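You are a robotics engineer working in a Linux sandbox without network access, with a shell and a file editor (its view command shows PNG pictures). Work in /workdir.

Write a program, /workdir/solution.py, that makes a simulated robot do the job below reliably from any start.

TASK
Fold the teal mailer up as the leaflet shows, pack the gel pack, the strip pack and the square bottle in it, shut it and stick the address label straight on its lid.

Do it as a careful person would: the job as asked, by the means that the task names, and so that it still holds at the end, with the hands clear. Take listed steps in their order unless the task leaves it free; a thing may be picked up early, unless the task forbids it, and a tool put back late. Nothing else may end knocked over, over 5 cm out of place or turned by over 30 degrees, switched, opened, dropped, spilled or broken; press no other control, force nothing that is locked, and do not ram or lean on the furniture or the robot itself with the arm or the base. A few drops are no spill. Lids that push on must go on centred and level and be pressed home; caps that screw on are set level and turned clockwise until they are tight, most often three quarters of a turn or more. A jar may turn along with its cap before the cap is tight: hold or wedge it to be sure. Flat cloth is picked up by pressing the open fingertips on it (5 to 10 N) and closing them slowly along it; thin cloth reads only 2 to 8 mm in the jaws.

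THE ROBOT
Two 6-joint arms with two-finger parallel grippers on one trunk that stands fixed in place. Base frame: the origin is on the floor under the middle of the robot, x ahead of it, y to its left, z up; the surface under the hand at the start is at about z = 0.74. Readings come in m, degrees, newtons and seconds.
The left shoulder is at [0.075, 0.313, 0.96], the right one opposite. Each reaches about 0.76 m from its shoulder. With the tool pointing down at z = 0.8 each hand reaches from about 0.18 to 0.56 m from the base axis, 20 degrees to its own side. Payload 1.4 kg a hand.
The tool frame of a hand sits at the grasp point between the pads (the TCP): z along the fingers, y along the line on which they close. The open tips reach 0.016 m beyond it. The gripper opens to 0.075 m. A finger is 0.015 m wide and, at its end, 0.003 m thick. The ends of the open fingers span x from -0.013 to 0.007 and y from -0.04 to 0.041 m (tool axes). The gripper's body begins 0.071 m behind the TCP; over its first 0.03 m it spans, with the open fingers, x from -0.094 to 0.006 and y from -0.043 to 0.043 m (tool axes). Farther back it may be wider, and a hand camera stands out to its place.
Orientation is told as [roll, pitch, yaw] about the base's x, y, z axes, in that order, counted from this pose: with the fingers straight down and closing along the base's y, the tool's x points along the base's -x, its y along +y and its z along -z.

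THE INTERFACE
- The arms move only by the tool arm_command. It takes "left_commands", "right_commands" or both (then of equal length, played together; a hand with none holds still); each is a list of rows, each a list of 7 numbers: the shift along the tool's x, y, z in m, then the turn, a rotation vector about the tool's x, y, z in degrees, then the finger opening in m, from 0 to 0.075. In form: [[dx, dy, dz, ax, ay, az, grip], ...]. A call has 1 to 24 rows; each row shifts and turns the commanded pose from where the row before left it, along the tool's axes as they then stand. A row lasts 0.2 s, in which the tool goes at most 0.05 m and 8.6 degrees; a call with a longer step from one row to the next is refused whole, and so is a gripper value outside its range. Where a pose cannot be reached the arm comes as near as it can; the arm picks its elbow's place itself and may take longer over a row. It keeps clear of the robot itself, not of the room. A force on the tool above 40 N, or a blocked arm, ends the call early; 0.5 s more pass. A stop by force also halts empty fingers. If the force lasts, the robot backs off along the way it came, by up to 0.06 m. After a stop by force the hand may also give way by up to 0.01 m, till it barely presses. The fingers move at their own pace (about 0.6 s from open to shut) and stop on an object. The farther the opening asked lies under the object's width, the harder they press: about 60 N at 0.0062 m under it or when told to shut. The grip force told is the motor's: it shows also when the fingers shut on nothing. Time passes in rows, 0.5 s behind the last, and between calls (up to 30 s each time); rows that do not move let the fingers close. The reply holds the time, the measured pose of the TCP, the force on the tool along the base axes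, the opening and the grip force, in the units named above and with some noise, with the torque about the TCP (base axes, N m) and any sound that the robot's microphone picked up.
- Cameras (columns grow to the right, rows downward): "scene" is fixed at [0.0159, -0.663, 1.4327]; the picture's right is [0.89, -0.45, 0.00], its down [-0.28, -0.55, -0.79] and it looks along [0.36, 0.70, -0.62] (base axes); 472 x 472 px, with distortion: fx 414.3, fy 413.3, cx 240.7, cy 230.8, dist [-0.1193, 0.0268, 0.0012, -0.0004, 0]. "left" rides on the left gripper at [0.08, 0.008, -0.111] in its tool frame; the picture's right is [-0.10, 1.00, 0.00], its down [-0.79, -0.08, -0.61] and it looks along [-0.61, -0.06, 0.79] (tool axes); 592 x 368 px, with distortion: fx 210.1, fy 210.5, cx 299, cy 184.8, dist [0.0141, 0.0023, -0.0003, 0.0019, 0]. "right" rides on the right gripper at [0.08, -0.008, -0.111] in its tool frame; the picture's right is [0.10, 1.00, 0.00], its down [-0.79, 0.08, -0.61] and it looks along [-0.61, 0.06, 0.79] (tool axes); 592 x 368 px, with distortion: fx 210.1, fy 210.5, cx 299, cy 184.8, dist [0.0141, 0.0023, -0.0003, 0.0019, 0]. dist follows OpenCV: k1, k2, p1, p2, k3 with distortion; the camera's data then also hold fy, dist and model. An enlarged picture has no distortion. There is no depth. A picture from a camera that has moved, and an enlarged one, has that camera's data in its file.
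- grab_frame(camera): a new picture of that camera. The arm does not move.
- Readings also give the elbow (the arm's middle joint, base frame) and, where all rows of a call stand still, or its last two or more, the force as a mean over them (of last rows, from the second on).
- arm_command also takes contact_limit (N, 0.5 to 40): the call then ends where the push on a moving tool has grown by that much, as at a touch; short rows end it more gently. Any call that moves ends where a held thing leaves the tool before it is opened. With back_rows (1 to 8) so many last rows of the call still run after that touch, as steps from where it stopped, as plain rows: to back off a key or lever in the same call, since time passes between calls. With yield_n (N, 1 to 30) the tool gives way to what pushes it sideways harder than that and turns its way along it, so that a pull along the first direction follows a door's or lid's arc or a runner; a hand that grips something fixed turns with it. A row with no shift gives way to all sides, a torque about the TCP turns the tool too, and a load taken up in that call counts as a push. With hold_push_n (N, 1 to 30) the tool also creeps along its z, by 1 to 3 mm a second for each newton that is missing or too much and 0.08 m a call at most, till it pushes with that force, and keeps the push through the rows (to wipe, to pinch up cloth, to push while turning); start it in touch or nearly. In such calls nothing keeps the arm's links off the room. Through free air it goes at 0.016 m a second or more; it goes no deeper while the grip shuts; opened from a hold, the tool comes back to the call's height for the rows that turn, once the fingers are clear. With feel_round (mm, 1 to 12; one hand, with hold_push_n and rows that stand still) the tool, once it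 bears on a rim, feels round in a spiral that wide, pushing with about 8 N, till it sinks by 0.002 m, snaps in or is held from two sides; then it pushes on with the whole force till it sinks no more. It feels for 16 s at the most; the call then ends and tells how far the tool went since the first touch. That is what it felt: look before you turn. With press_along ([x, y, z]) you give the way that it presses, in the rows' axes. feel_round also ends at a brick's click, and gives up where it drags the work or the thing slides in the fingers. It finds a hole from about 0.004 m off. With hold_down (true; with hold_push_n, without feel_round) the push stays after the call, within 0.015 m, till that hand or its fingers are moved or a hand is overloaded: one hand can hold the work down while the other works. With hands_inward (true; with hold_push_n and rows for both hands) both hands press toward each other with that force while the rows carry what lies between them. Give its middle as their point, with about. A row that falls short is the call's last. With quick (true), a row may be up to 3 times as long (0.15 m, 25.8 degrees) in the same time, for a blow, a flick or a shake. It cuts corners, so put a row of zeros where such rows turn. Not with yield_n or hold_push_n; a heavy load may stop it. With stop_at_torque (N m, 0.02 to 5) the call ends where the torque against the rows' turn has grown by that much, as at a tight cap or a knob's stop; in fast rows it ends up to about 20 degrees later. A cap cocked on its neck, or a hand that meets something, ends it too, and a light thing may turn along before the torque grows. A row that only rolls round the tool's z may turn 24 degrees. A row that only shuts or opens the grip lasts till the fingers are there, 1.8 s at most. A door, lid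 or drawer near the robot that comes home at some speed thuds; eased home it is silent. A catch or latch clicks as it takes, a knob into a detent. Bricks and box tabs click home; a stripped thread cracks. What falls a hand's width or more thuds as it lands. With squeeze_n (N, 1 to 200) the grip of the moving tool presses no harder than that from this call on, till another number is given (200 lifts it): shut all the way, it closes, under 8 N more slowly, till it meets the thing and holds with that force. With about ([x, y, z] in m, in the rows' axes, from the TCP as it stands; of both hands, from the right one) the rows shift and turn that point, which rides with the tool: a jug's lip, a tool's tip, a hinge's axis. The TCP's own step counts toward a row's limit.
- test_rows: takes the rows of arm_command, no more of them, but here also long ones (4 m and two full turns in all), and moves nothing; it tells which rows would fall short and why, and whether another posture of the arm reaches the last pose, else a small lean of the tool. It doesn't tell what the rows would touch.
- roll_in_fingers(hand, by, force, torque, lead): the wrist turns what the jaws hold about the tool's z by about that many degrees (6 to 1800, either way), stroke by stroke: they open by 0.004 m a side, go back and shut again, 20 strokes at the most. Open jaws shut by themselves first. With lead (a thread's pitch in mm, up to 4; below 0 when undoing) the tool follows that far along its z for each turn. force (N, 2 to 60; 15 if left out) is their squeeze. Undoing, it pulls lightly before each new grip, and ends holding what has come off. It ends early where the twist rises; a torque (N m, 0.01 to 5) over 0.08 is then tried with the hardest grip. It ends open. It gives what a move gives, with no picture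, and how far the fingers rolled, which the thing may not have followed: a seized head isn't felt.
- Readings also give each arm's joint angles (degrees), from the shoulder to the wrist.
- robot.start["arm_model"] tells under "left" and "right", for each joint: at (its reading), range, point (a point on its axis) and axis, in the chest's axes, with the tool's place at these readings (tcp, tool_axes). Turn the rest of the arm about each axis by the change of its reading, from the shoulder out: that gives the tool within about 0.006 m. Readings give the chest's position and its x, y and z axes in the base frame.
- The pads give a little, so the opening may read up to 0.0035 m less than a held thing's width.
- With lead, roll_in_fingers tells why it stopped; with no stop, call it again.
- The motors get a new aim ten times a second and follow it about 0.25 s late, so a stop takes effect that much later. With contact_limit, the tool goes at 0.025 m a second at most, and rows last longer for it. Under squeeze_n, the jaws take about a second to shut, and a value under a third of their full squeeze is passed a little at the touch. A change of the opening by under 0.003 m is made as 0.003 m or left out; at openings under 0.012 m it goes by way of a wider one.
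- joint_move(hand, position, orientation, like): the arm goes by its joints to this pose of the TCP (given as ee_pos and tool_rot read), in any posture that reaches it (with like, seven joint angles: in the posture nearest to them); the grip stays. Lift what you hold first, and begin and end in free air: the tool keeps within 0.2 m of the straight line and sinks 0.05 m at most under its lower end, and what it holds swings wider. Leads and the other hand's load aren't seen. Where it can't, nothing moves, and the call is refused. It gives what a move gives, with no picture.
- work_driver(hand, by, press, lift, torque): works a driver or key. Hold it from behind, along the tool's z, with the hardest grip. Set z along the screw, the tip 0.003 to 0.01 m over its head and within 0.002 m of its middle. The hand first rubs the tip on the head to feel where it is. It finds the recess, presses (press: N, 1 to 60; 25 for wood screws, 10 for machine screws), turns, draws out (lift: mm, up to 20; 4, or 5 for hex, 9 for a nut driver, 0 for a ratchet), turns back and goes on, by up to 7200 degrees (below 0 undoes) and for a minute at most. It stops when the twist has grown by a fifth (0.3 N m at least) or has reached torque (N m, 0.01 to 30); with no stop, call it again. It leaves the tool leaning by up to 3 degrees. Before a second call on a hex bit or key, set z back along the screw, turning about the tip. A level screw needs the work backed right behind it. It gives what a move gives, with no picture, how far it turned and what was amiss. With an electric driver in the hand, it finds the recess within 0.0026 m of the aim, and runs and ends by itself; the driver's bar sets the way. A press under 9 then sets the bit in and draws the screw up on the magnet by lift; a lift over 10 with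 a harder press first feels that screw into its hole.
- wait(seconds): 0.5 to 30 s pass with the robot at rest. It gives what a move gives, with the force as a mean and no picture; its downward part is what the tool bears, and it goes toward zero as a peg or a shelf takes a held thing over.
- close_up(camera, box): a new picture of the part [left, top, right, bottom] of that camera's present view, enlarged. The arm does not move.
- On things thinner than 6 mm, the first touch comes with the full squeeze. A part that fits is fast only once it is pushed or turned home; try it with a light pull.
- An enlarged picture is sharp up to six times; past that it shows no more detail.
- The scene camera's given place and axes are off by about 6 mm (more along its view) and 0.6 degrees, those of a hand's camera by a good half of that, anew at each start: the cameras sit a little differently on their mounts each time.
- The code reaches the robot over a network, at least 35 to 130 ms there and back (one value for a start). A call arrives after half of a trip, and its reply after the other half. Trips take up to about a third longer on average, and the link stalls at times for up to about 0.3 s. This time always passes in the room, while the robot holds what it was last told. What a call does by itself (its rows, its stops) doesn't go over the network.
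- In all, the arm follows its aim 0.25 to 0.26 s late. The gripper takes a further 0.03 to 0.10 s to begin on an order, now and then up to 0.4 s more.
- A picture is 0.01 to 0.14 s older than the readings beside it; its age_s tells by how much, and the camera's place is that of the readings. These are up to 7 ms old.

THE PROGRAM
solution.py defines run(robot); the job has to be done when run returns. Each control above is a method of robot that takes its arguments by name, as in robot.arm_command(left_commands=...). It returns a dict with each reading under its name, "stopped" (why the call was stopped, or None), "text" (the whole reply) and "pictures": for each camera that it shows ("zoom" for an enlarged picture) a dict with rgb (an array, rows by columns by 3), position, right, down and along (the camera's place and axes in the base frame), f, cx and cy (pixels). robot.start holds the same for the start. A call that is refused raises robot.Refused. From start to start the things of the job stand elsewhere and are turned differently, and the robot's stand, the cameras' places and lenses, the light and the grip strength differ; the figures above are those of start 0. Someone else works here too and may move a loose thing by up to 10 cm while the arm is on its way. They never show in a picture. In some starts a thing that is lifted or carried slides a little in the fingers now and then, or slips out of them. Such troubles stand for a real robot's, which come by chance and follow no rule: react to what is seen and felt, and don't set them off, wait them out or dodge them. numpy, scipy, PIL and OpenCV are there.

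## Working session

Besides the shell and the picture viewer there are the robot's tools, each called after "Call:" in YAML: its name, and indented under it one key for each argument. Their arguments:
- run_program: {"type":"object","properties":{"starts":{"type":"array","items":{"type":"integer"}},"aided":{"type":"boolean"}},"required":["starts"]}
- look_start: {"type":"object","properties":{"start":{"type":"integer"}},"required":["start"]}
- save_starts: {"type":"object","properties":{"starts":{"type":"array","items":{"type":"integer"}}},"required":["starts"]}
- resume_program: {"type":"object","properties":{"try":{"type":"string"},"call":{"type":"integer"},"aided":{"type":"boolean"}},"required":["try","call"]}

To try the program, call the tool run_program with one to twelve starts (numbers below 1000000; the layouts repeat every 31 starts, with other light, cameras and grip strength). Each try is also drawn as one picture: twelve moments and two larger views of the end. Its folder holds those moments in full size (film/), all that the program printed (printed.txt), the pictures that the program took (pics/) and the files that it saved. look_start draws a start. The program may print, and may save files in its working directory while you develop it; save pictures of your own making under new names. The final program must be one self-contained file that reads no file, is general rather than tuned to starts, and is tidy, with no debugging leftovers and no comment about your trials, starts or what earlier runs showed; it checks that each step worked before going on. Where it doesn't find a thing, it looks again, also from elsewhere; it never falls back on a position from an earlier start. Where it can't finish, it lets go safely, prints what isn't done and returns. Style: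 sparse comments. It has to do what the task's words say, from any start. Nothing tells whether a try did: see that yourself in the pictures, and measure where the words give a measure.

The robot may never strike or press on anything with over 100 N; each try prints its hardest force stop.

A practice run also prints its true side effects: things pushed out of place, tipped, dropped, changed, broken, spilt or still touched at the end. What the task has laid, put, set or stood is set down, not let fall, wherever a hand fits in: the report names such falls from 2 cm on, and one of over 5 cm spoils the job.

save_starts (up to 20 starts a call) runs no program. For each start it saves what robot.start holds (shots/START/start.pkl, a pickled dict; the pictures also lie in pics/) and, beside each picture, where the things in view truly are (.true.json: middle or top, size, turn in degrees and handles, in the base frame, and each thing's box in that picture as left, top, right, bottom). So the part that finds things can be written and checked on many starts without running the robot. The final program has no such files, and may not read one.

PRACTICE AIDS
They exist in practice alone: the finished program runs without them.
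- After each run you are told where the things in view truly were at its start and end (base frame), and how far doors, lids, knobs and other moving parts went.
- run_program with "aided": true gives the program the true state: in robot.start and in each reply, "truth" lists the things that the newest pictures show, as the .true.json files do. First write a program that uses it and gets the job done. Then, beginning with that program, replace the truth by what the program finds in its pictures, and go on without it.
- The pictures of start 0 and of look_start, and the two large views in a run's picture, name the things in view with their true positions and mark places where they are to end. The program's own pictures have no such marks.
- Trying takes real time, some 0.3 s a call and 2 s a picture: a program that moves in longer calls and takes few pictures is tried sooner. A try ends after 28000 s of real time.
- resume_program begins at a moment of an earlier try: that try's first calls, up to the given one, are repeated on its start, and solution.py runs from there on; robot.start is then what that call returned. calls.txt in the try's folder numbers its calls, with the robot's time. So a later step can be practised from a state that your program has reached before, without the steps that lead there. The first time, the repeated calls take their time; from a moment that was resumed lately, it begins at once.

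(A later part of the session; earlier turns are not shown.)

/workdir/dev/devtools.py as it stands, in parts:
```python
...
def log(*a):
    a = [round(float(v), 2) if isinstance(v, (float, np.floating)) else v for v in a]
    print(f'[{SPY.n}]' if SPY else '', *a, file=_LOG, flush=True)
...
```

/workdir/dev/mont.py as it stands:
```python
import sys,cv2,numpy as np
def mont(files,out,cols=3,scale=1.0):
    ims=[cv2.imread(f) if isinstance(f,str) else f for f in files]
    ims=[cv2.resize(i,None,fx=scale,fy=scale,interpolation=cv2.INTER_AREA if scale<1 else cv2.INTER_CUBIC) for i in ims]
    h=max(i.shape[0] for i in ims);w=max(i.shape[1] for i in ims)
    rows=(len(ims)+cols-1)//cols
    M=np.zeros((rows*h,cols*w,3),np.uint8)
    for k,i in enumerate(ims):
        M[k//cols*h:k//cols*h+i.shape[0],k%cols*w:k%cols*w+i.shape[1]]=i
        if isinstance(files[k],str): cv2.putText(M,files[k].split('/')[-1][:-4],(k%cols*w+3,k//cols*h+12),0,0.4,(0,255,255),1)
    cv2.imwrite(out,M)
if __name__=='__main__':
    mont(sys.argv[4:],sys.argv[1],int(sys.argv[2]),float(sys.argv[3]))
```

```bash
cd /workdir; cat > dev/show.sh <<'E'
#!/bin/bash
# usage: show.sh [start] [cols] [scale] [glob]
cd /workdir; d=$(ls -d runs/*_start${1:-*} | sort | tail -1); echo $d; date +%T; sed -E 's/ (fe|be|o|t|i)[LR]=(79|8[0-9]|9[0-9]|10[01])//g; s/ +/ /g' $d/log.txt | cut -c1-${W:-260}
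ls $d/${4:-s*}.jpg >/dev/null 2>&1 && python3 dev/mont.py pics/m.png ${2:-5} ${3:-0.65} $d/${4:-s*}.jpg
E
W=170 dev/show.sh 6 7 0.45 | grep -v follow
```

```text
runs/062_start6
00:32:32
[10] look 0.11 err [ 21.6 -32.9 -0. ] 6.0(+0)(+10)(-9)(+0)(+10)(-10)(+0)(+0)(+0) front=89(-4) back=89(+1)
[10] SAVED tray
[10] plan taking [-1. 55. 35.] [ 23. 179. 239. 17. 20. 50.] 0.63 
[13] plan combing [ -1. 170. 45.] [ 6. 97. 220. 17. 13. 50.] 1.26 
[16] start [0.441, 0.018, 0.741] -96.0 t0 wL=-1 front=89 | r at [105.8 98.5 167.3] goal [118.2 81.1 117.3] F [ 0.9 -2.2 -4.2] w 13.7
[20] wing20 [0.441, 0.018, 0.741] -96.0 t0 wL=-1 | r at [ 95.7 57.7 153. ] goal [108.4 48.6 117.3] F [ 1. -2.1 -3.8] w 29.7
[22] wing30 [0.442, 0.02, 0.741] -96.0 t0 wL=-1 | r at [ 73.5 63.7 164.4] goal [ 86.2 46.9 117.3] F [ 2.1 -3.4 -4.3] w 51.7
[24] wing40 [0.445, 0.03, 0.741] -93.0 t0 wL=-1 | r at [ 55.7 66. 160.5] goal [ 68.7 48.3 117.3] F [ 1.2 -1.9 -4.4] w 45.7
[26] wing50 [0.445, 0.03, 0.741] -93.0 t0 wL=-1 | r at [ 44.1 64.1 159.9] goal [ 55. 51.4 117.3] F [ 1.5 -2.5 -4.3] w 27.7
[29] squeezed [0.445, 0.03, 0.741] -93.0 t0 wL=-1 front=89 | r at [ 40.4 69.7 166.6] goal [ 51.2 53.5 117.3] F [ 1.1 -2.4 -4.4] w 0.0
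[32] plan combing [ 1. 171. 44.] [ 6. 95. 224. 18. 14. 50.] 1.25 
[32] route left 3.59 [ 2. 122. 273. 50. 16. 50.]
[35] start [0.447, 0.022, 0.741] -96.0 t0 wL=-1 | l at [-116.1 80.1 122. ] goal [-118.2 81.1 118.2] F [ 0.4 0. -0.9] w 13.9
[39] wing20 [0.447, 0.022, 0.741] -96.0 t0 wL=-1 | l at [-107.1 45.9 115.8] goal [-108.4 48.6 118.2] F [ 0.6 -0. -0. ] w 29.9
[41] wing30 [0.447, 0.022, 0.741] -96.0 t0 wL=-1 | l at [-84.2 46.3 118.3] goal [-86.2 46.9 118.2] F [0.6 0.3 0.1] w 52.4
[43] wing40 [0.447, 0.022, 0.741] -96.0 t0 wL=-1 | l at [-66.6 48.2 118.8] goal [-68.7 48.3 118.2] F [ 0.1 0.2 -0.4] w 46.4
[45] wing50 [0.447, 0.022, 0.741] -96.0 t0 wL=-1 | l at [-53. 53.7 123.1] goal [-55. 51.4 118.2] F [ 1. 0.8 -1.3] w 28.4
[48] squeezed [0.447, 0.022, 0.741] -96.0 t0 wL=-1 | l at [-51.4 54. 120. ] goal [-51.2 53.5 118.2] F [ 1.2 0.2 -1.2] w 0.0
[49] SAVED wings
[53] wing [0.449, 0.021, 0.741] -94.0 t0 wL=-1 front=89 back=90 | r at [111.3 41.6 225.3] goal [118. 33.5 184.9] F [ 2. -3.2 -3.9] w 70.4
[55] ajar [0.449, 0.021, 0.741] -94.0 t0 front=89 wL=-1 back=90 | l at [-68.2 13.7 70.2] goal [-51.2 35.4 115.2] F [ 0.9 0.4 -0.8] w 0.0
[55] plan combing [ 1. 19. 30.] [23. 97. 93. 29. 12. 19.] 1.26 
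[59] flap10 [0.449, 0.021, 0.741] -94.0 t0 front=89 wL=-1 back=90 | r at [ 18. 10.6 229.3] goal [ 19.5 25.6 196.8] F [-0.9 -1.6 -6.8] w 29.7
[61] flap15 [0.449, 0.021, 0.741] -94.0 t0 front=89 wL=-1 back=90 | r at [ 19.5 9.4 214. ] goal [ 19.5 18.5 188.3] F [-1.1 -1. -8.5] w 36.7
[63] flap20 [0.449, 0.021, 0.741] -94.0 t0 front=89 wL=-1 back=90 | r at [ 26.5 2.4 196.4] goal [ 19.5 15.4 177.4] F [ -2.1 -0.9 -10.8] w 43.7
[65] flap30 [0.449, 0.021, 0.741] -94.0 t0 front=89 wL=-1 | r at [ 25.1 26.4 171. ] goal [ 19.5 15.3 154.2] F [ -2.4 0.9 -12.5] w 46.7
[67] flap40 [0.449, 0.021, 0.741] -94.0 t0 front=89 wL=-1 | r at [ 17.8 58.6 180.7] goal [ 19.5 17.4 142.5] F [ -3.1 2.7 -12.8] w 35.7
[69] flap40 [0.449, 0.021, 0.741] -94.0 t0 front=89 wL=-1 | r at [ 17.3 58.1 181. ] goal [ 19.5 17.4 142.5] F [ -2.7 1.9 -11.6] w 35.7
[73] wing [0.449, 0.021, 0.741] -94.0 t0 wL=-1 | l at [-120.5 -5.4 177.4] goal [-119.8 -4.9 177.7] F [-1.4 -0.9 1.4] w 70.4
[73] plan steadying [-15. 0. 35. 180.] [ 16. 58. 133. 29. 7. 43.] 0.63 
[77] steady [0.449, 0.021, 0.741] -94.0 t0 front=89 | l at [-123.5 -38.6 18.9] goal [-99. -15. 60.] F [ 1.6 0. -3. ] w 24.4
[78] 26 7.35 5.95
[79] lid26 [0.449, 0.021, 0.741] -94.0 t0 front=89 | r at [ 20.1 39.4 165.2] goal [ 19.5 3.5 134.4] F [ -2.2 1.4 -10.1] w 29.7
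[80] 36 7.33 7.0
[81] lid36 [0.449, 0.021, 0.741] -94.0 t0 front=89 | r at [ 24.2 2.8 138.7] goal [ 19.5 -7.4 122.7] F [ -2.3 0.4 -10.2] w 32.7
[82] 46 6.22 7.0
[83] lid46 [0.449, 0.021, 0.741] -94.0 t0 front=89 | r at [ 25.6 -2.7 124.4] goal [ 19.5 -15.5 109.2] F [ -2.5 0.7 -10.7] w 35.7
[84] 54 4.69 7.0
[85] lid54 [0.449, 0.021, 0.741] -94.0 t0 front=89 | r at [ 24.5 -5.6 112.1] goal [ 19.5 -19.7 97.6] F [ -3.1 1.5 -12.1] w 38.7
[86] 60 3.61 7.0
[87] lid60 [0.449, 0.021, 0.741] -94.0 t0 front=89 | r at [ 21.1 -10.8 105.1] goal [ 19.5 -21.3 88.5] F [ -4.3 2.1 -14.6] w 41.7
[88] 66 2.72 7.0
[89] lid66 [0.449, 0.021, 0.741] -94.0 t0 front=89 | r at [ 21.4 -13.3 96. ] goal [ 19.5 -21.5 79.4] F [ -4.9 2.9 -15.9] w 45.7
[90] 72 1.92 7.0
[91] lid72 [0.449, 0.021, 0.741] -94.0 t0 front=89 | r at [ 21.7 -13.4 85.3] goal [ 19.5 -20. 70.4] F [ -4.8 3. -16. ] w 50.7
[91] SAVED tucked
[93] down72 [0.449, 0.021, 0.741] -94.0 t0 front=89 | r at [ 9.4 -18.7 112.4] goal [ 19.5 -39. 78.5] F [-2.8 -0.8 -9.5] w 75.0
[95] down82 [0.449, 0.021, 0.741] -94.0 t0 front=89 | r at [ 12.5 -30.5 97.2] goal [ 19.5 -49. 70. ] F [ -3.5 -0.6 -11.1] w 75.0
[97] down90 [0.449, 0.021, 0.741] -94.0 t0 front=89 | r at [ 13. -40.6 86.2] goal [ 19.5 -59. 61. ] F [ -4. -0.5 -12.6] w 75.0
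[99] down90 [0.449, 0.021, 0.741] -94.0 t0 front=89 | r at [ 24.9 -63.6 70.1] goal [ 19.5 -74. 61. ] F [ -2.7 -1.5 -10.2] w 75.0
[102] free [0.449, 0.021, 0.741] -94.0 t0 front=89 wL=-1 | r at [ 7.8 -56.8 157.7] goal [ 19.5 -74. 121. ] F [-1.7 -1.9 -6.3] w 75.0
[102] real 96.91 cpu 8.46
```

View /workdir/pics/m.png

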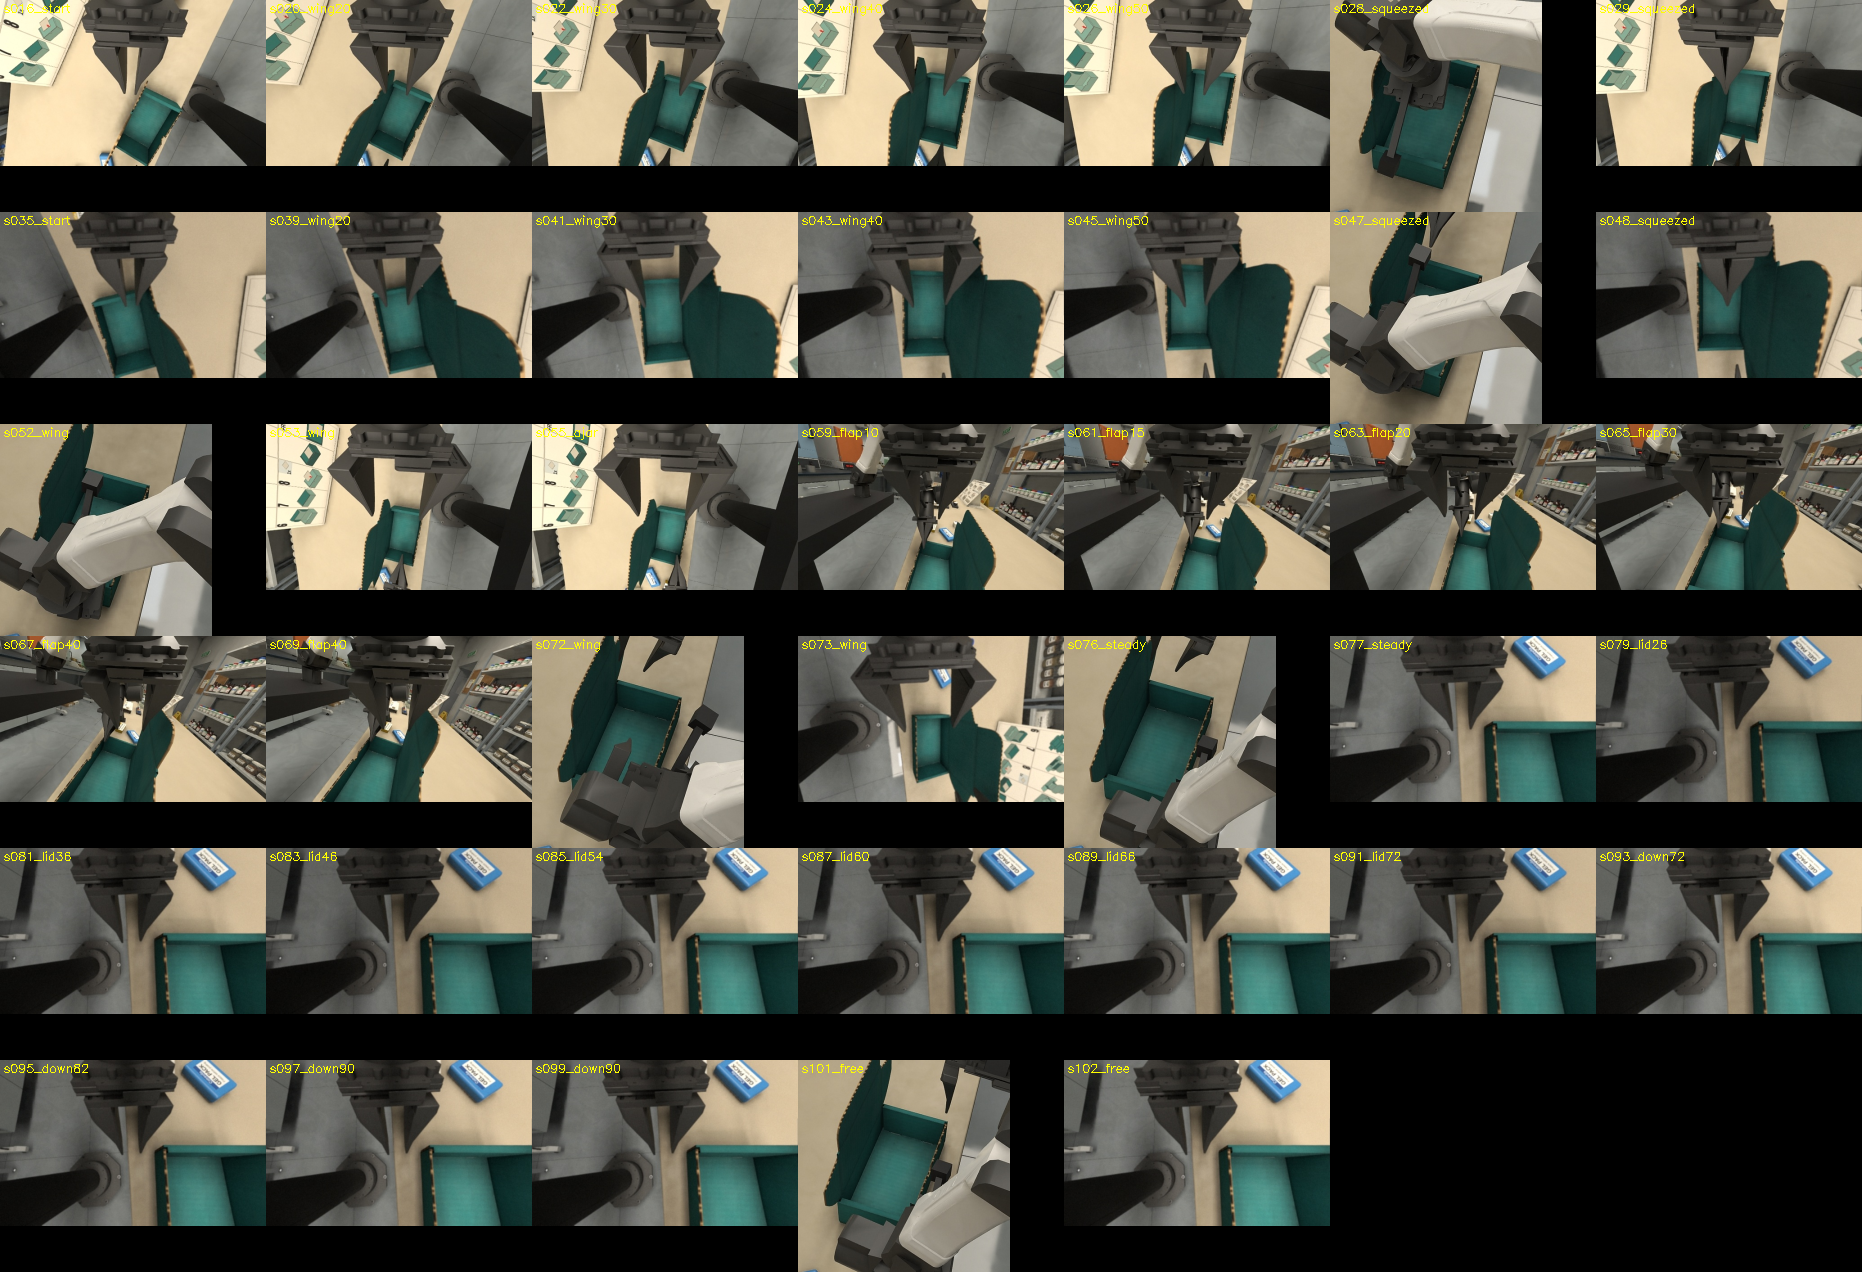

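```bash
cd /workdir; grep -h "stopped in" runs/*/log.txt runs/*/printed.txt | sed -E 's/^\[[0-9]+\] *//' | awk '{ if (length($0)>130) print }' | sort | uniq | cut -c1-330 | head -8
```

```text
! arm_command stopped in row 13 (right hand): the force on the tool passed its limit at 40 N (the readings are from after the stop); the commanded pose is now the measured one ['stopped in row 13 (right hand): the force on the tool passed its limit at 40 N (the readings are from after the stop); the commanded pose is now the mea
! arm_command stopped in row 21 (left hand): the arm was blocked (hand on something outside); the commanded pose is now the measured one ['stops so far: 1', 'stopped in row 21 (left hand): the arm was blocked (hand on something outside); the commanded pose is now the measured one']
! arm_command stopped in row 23 (left hand): the arm was blocked (hand on something outside); the commanded pose is now the measured one ['stopped in row 23 (left hand): the arm was blocked (hand on something outside); the commanded pose is now the measured one']
! arm_command stopped in row 23 (left hand): the arm was blocked; the commanded pose is now the measured one ['stopped in row 23 (left hand): the arm was blocked; the commanded pose is now the measured one']
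! arm_command stopped in row 24 (left hand): the arm was blocked (hand on something outside); the commanded pose is now the measured one ['stopped in row 24 (left hand): the arm was blocked (hand on something outside); the commanded pose is now the measured one']
! arm_command stopped in row 6 (right hand): the force on the tool passed its limit at 40 N (the readings are from after the stop); the commanded pose is now the measured one ['stopped in row 6 (right hand): the force on the tool passed its limit at 40 N (the readings are from after the stop); the commanded pose is now the measu
! arm_command stopped in row 7 (left hand): the arm was blocked (hand on something outside); the commanded pose is now the measured one ['stopped in row 7 (left hand): the arm was blocked (hand on something outside); the commanded pose is now the measured one']
! arm_command stopped in row 7 (left hand): the arm was blocked; the commanded pose is now the measured one ['stopped in row 7 (left hand): the arm was blocked; the commanded pose is now the measured one']
```

```bash
cd /workdir && ls && wc -l src/*.py dev/* && cat src/a_geom.py src/b_arm.py
```

```text
dev
exp
pics
runs
shots
solution.py
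src
start0
    86 src/a_geom.py
   191 src/b_arm.py
    75 src/c_model.py
   122 src/c_room.py
   285 src/d_sight.py
   173 src/e_job.py
   344 src/f_fold.py
   152 src/g_lid.py
     7 dev/build.py
   534 dev/calib.pkl
    68 dev/calib.py
    36 dev/calib2.py
   122 dev/devtools.py
    45 dev/dry.py
     6 dev/ed.py
    20 dev/geom.py
    15 dev/lib.py
     4 dev/logs.sh
    13 dev/mont.py
   127 dev/old_f_fold.py
   155 dev/old_sweep.py
    16 dev/rect.py
     4 dev/show.sh
    13 dev/summ.py
    20 dev/sysid.py
    16 dev/sysid2.py
    24 dev/sysid3.py
    13 dev/t.py
    24 dev/tips.py
    11 dev/top.py
    21 dev/trunk.py
  2742 total
"""Folds the teal mailer, packs it, shuts it and labels it. Lengths in mm, angles in degrees."""
import re

import cv2
import numpy as np
from scipy.optimize import least_squares
from scipy.spatial import ConvexHull, cKDTree
from scipy.spatial.transform import Rotation

X, Y, Z = np.eye(3)
DOWN = np.diag([-1.0, 1.0, -1.0])
TABLE = 740.0


class Failure(Exception):
    pass


# ---------------------------------------------------------------- geometry

def vec(*a):
    return np.array(a, float)


def unit(v):
    v = np.asarray(v, float)
    return v / np.maximum(np.linalg.norm(v, axis=-1, keepdims=True), 1e-12)


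def sin(a):
    return np.sin(np.radians(a))


def cos(a):
    return np.cos(np.radians(a))


def bearing(v):
    return float(np.degrees(np.arctan2(v[1], v[0])))


def wrap(a, period=360.0):
    return (a + period / 2) % period - period / 2


def turn(rotvec):
    return cv2.Rodrigues(np.radians(np.asarray(rotvec, float)))[0]


def rotvec(R):
    return Rotation.from_matrix(R[:3, :3]).as_rotvec(degrees=True)


def pose(p=(0, 0, 0), R=None):
    T = np.eye(4)
    T[:3, 3] = p
    if R is not None:
        T[:3, :3] = R[:3, :3]
    return T


def inv(T):
    return pose(-T[:3, :3].T @ T[:3, 3], T[:3, :3].T)


def apply(T, points):
    return np.asarray(points, float) @ T[:3, :3].T + T[:3, 3]


def about(point, rv):
    R = turn(rv)
    return pose(point - R @ point, R)


def flat(x, y, yaw, z=TABLE):
    return pose((x, y, z), turn(Z * yaw))


def shifted(T, d):
    return pose(T[:3, 3] + d, T)


def blend(A, B, t):
    return pose(A[:3, 3] + t * (B[:3, 3] - A[:3, 3]), A[:3, :3] @ turn(t * rotvec(inv(A) @ B)))


# ---------------------------------------------------------------- arms

WRIST = vec(-44.0, 0, -166.3)
TIP = vec(0, 0, 16.0)
UPPER, FORE, FORE_RISE, DROP = 264.0, np.hypot(245, 60), bearing((245, 60)), 74.0
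LOW = vec(-140, -88, 20, -88, -88, -118)
HIGH = vec(140, 118, 175, 88, 88, 118)
STIFFNESS = vec(80, 80, 80, 10, 11, 10) * np.radians(1000)
FRICTION = vec(0.24, 0.54, 0.45, 0.31, 0.37, 0.33)
SIDE = {'left': 1, 'right': -1}


def forward(side, q):
    """Pose of the fingertips for joint angles q."""
    pitch, rise = q[1] + q[2] + q[3] - 180, 90 + FORE_RISE - q[1] - q[2]
    r = 20 + UPPER * sin(q[1]) + FORE * cos(rise) - DROP * sin(pitch)
    z = 960 + UPPER * cos(q[1]) + FORE * sin(rise) - DROP * cos(pitch)
    R = turn(Z * q[0]) @ turn(Y * pitch) @ turn(X * q[4]) @ turn(Z * q[5]) @ DOWN
    return pose(vec(60 + r * cos(q[0]), 300 * side + r * sin(q[0]), z) + R @ (TIP - WRIST), R)


def inverse(side, T):
    """Joint angles for a fingertip pose, and the room left to the nearest limit."""
    w = apply(T, WRIST - TIP) - (60, 300 * side, 960)
    swing = bearing(w)
    R = turn(-Z * swing) @ T[:3, :3] @ DOWN
    pitch = bearing((R[2, 2], R[0, 2]))
    lean = -np.degrees(np.arcsin(np.clip(R[1, 2], -1, 1)))
    r, z = np.hypot(w[0], w[1]) - 20 + DROP * sin(pitch), w[2] + DROP * cos(pitch)
    d = np.hypot(r, z)
    up = bearing((r, z)) + np.degrees(np.arccos(min(1, (UPPER ** 2 + d * d - FORE ** 2) / (2 * UPPER * d))))
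    rise = bearing((r - UPPER * cos(up), z - UPPER * sin(up)))
    q = vec(swing, 90 - up, FORE_RISE + up - rise, pitch + 90 - FORE_RISE + rise, lean, bearing((R[1, 1], R[1, 0])))
    return q, min((q - LOW).min(), (HIGH - q).min()) + min(0, UPPER + FORE - d)


def levers(side, q):
    """The torque on each joint for a unit push of the fingertips along x, y and z."""
    return np.array([forward(side, q + d)[:3, 3] - forward(side, q)[:3, 3] for d in np.eye(6) / 100]) * np.degrees(100)


def bent(side, T, push):
    """The pose to command so that the fingertips push like this at T."""
    q = inverse(side, T)[0]
    return forward(side, q + levers(side, q) @ push / STIFFNESS)


class Aim:
    """A waypoint: the fingertips' pose, opening and push, the folds that have changed by then, and what may be touched."""

    def __init__(self, T, grip=None, push=(0, 0, 0), folds=None, touch=()):
        self.T, self.grip, self.push, self.folds, self.touch = T, grip, np.array(push, float), folds or {}, touch


class Arm:
    """One arm. Its poses are those of the point between the fingertips."""

    def __init__(self, name, reading):
        self.name, self.side = name, SIDE[name]
        self.bias, self.slack, self.strayed = np.zeros(6), np.zeros(6), False
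        self.note(reading)
        self.grip = min(75.0, self.width)
        self.restart(self.read)

    def note(self, reading):
        R = Rotation.from_euler('xyz', reading[self.name + '_tool_rot'], degrees=True).as_matrix() @ DOWN
        self.read = pose(np.array(reading[self.name + '_ee_pos']) * 1000, R) @ pose(TIP)
        self.width = reading[self.name + '_grip_width'] * 1000

    def restart(self, T):
        self.sent, self.wanted, self.push = T, T, np.zeros(3)

    def to_true(self, T, bias=None):
        q = inverse(self.side, T)[0]
        return forward(self.side, q + (self.bias if bias is None else bias)) @ inv(forward(self.side, q)) @ T

    def to_read(self, T):
        return self.to_true(T, -self.bias)

    def room(self, T):
        return inverse(self.side, self.to_read(T))[1]

    @property
    def at(self):
        return self.to_true(self.read)

    @property
    def goal(self):
        return self.to_true(self.wanted)

    @property
    def force(self):
        """The push of the fingertips, from how far the soft joints have given."""
        q = inverse(self.side, self.read)[0]
        given = inverse(self.side, self.sent)[0] - q
        A = levers(self.side, q) / (STIFFNESS * FRICTION)[:, None]
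        return np.linalg.lstsq(A, given / FRICTION, rcond=None)[0]

    def stiffness(self, along):
        return 1 / (np.square(levers(self.side, inverse(self.side, self.read)[0]) @ along) / STIFFNESS).sum() / np.radians(1)

    def commands(self, stations):
        """Poses to command so that the joints, with their give and friction, pass through these stations."""
        last, out = inverse(self.side, self.read)[0], []
        for T, grip, push in stations:
            q, room = inverse(self.side, T)
            if room < -1:
                raise Failure(f'the {self.name} arm cannot reach far enough')
            self.slack, last = np.clip(self.slack + (q - last) / 0.25, -1, 1), q
            give = levers(self.side, q) @ push / STIFFNESS if push.any() else 0
            out.append((forward(self.side, np.clip(q + FRICTION * self.slack + give, LOW, HIGH)), grip))
        return out


def row(A, B, grip):
    step = pose(TIP) @ inv(A) @ B @ pose(-TIP)
    return [*map(float, step[:3, 3] / 1000), *map(float, rotvec(step)), float(np.clip(grip, 0, 75)) / 1000]


def rows_needed(A, B, speed, spin):
    step = row(A, B, 0)
    return max(np.linalg.norm(step[:3]) * 5000 / speed, np.linalg.norm(step[3:6]) * 5 / spin)


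class Body:
    """Sends fingertip paths of one or both arms to the robot."""

    def __init__(self, robot):
        self.robot = robot
        self.left, self.right = Arm('left', robot.start), Arm('right', robot.start)
        self.clicks = 0

    def note(self, reply):
        self.left.note(reply)
        self.right.note(reply)
        self.clicks += ''.join(re.findall('heard:.*', reply['text'])).count('click')
        return reply

    def move(self, paths, speed=150, spin=32, rest=0, **options):
        """paths: arm -> list of poses or aims; the lists are played in step."""
        stations = {arm: [(arm.wanted, arm.grip, arm.push)] for arm in paths}
        for k in range(max(map(len, paths.values()))):
            legs, n = {}, 1
            for arm, path in paths.items():
                A, g, f = stations[arm][-1]
                aim = path[min(k, len(path) - 1)]
                aim = aim if isinstance(aim, Aim) else Aim(aim)
                B = arm.to_read(aim.T)
                n = max(n, rows_needed(A, B, speed, spin), np.linalg.norm(aim.push - f) / 3)
                legs[arm] = A, B, g, g if aim.grip is None else aim.grip, f, aim.push
            n = int(np.ceil(n - 1e-6))
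            for arm, (A, B, g, h, f, e) in legs.items():
                stations[arm] += [(blend(A, B, t), g + (h - g) * t, f + (e - f) * t) for t in np.arange(1, n + 1) / n]
        tracks = {arm: [(arm.sent, arm.grip)] + arm.commands(s[1:] + s[-1:] * rest) for arm, s in stations.items()}
        rows = {arm: [] for arm in paths}
        for i in range(1, len(next(iter(tracks.values())))):
            n = int(max(rows_needed(t[i - 1][0], t[i][0], 240, 42) for t in tracks.values())) + 1
            for arm, t in tracks.items():
                steps = [blend(t[i - 1][0], t[i][0], j / n) for j in range(n + 1)]
                rows[arm] += [row(A, B, t[i][1]) for A, B in zip(steps, steps[1:])]
        for arm in paths:
            arm.sent, (arm.wanted, arm.grip, arm.push) = tracks[arm][-1][0], stations[arm][-1]
        for i in range(0, len(rows[arm]), 24):
            part = {arm.name + '_commands': r[i:i + 24] for arm, r in rows.items()}
            reply = self.note(self.robot.arm_command(**part, **options))
            for arm in paths:
                short = re.findall(arm.name + r' hand out of reach.*short by ([\d.]+) m', reply['text'])
                arm.strayed |= bool(short or reply['stopped'])
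                if reply['stopped'] or short and float(short[0]) > 0.025:
                    arm.restart(arm.read)
                    if not reply['stopped']:
                        raise Failure(f'the {arm.name} hand cannot reach far enough')
            if reply['stopped']:
                break
        return reply

    def jump(self, arm, T):
        """A move by the joints, which also renews the commanded pose."""
        goal = arm.to_read(T)
        angles = Rotation.from_matrix(goal[:3, :3] @ DOWN).as_euler('xyz', degrees=True)
        try:
            reply = self.robot.joint_move(hand=arm.name, position=(apply(goal, -TIP) / 1000).tolist(),
                                          orientation=angles.tolist())
        except self.robot.Refused:
            return False
        self.note(reply)
        arm.restart(arm.read if reply['stopped'] else goal)
        arm.strayed = bool(reply['stopped'])
        return not reply['stopped']
```

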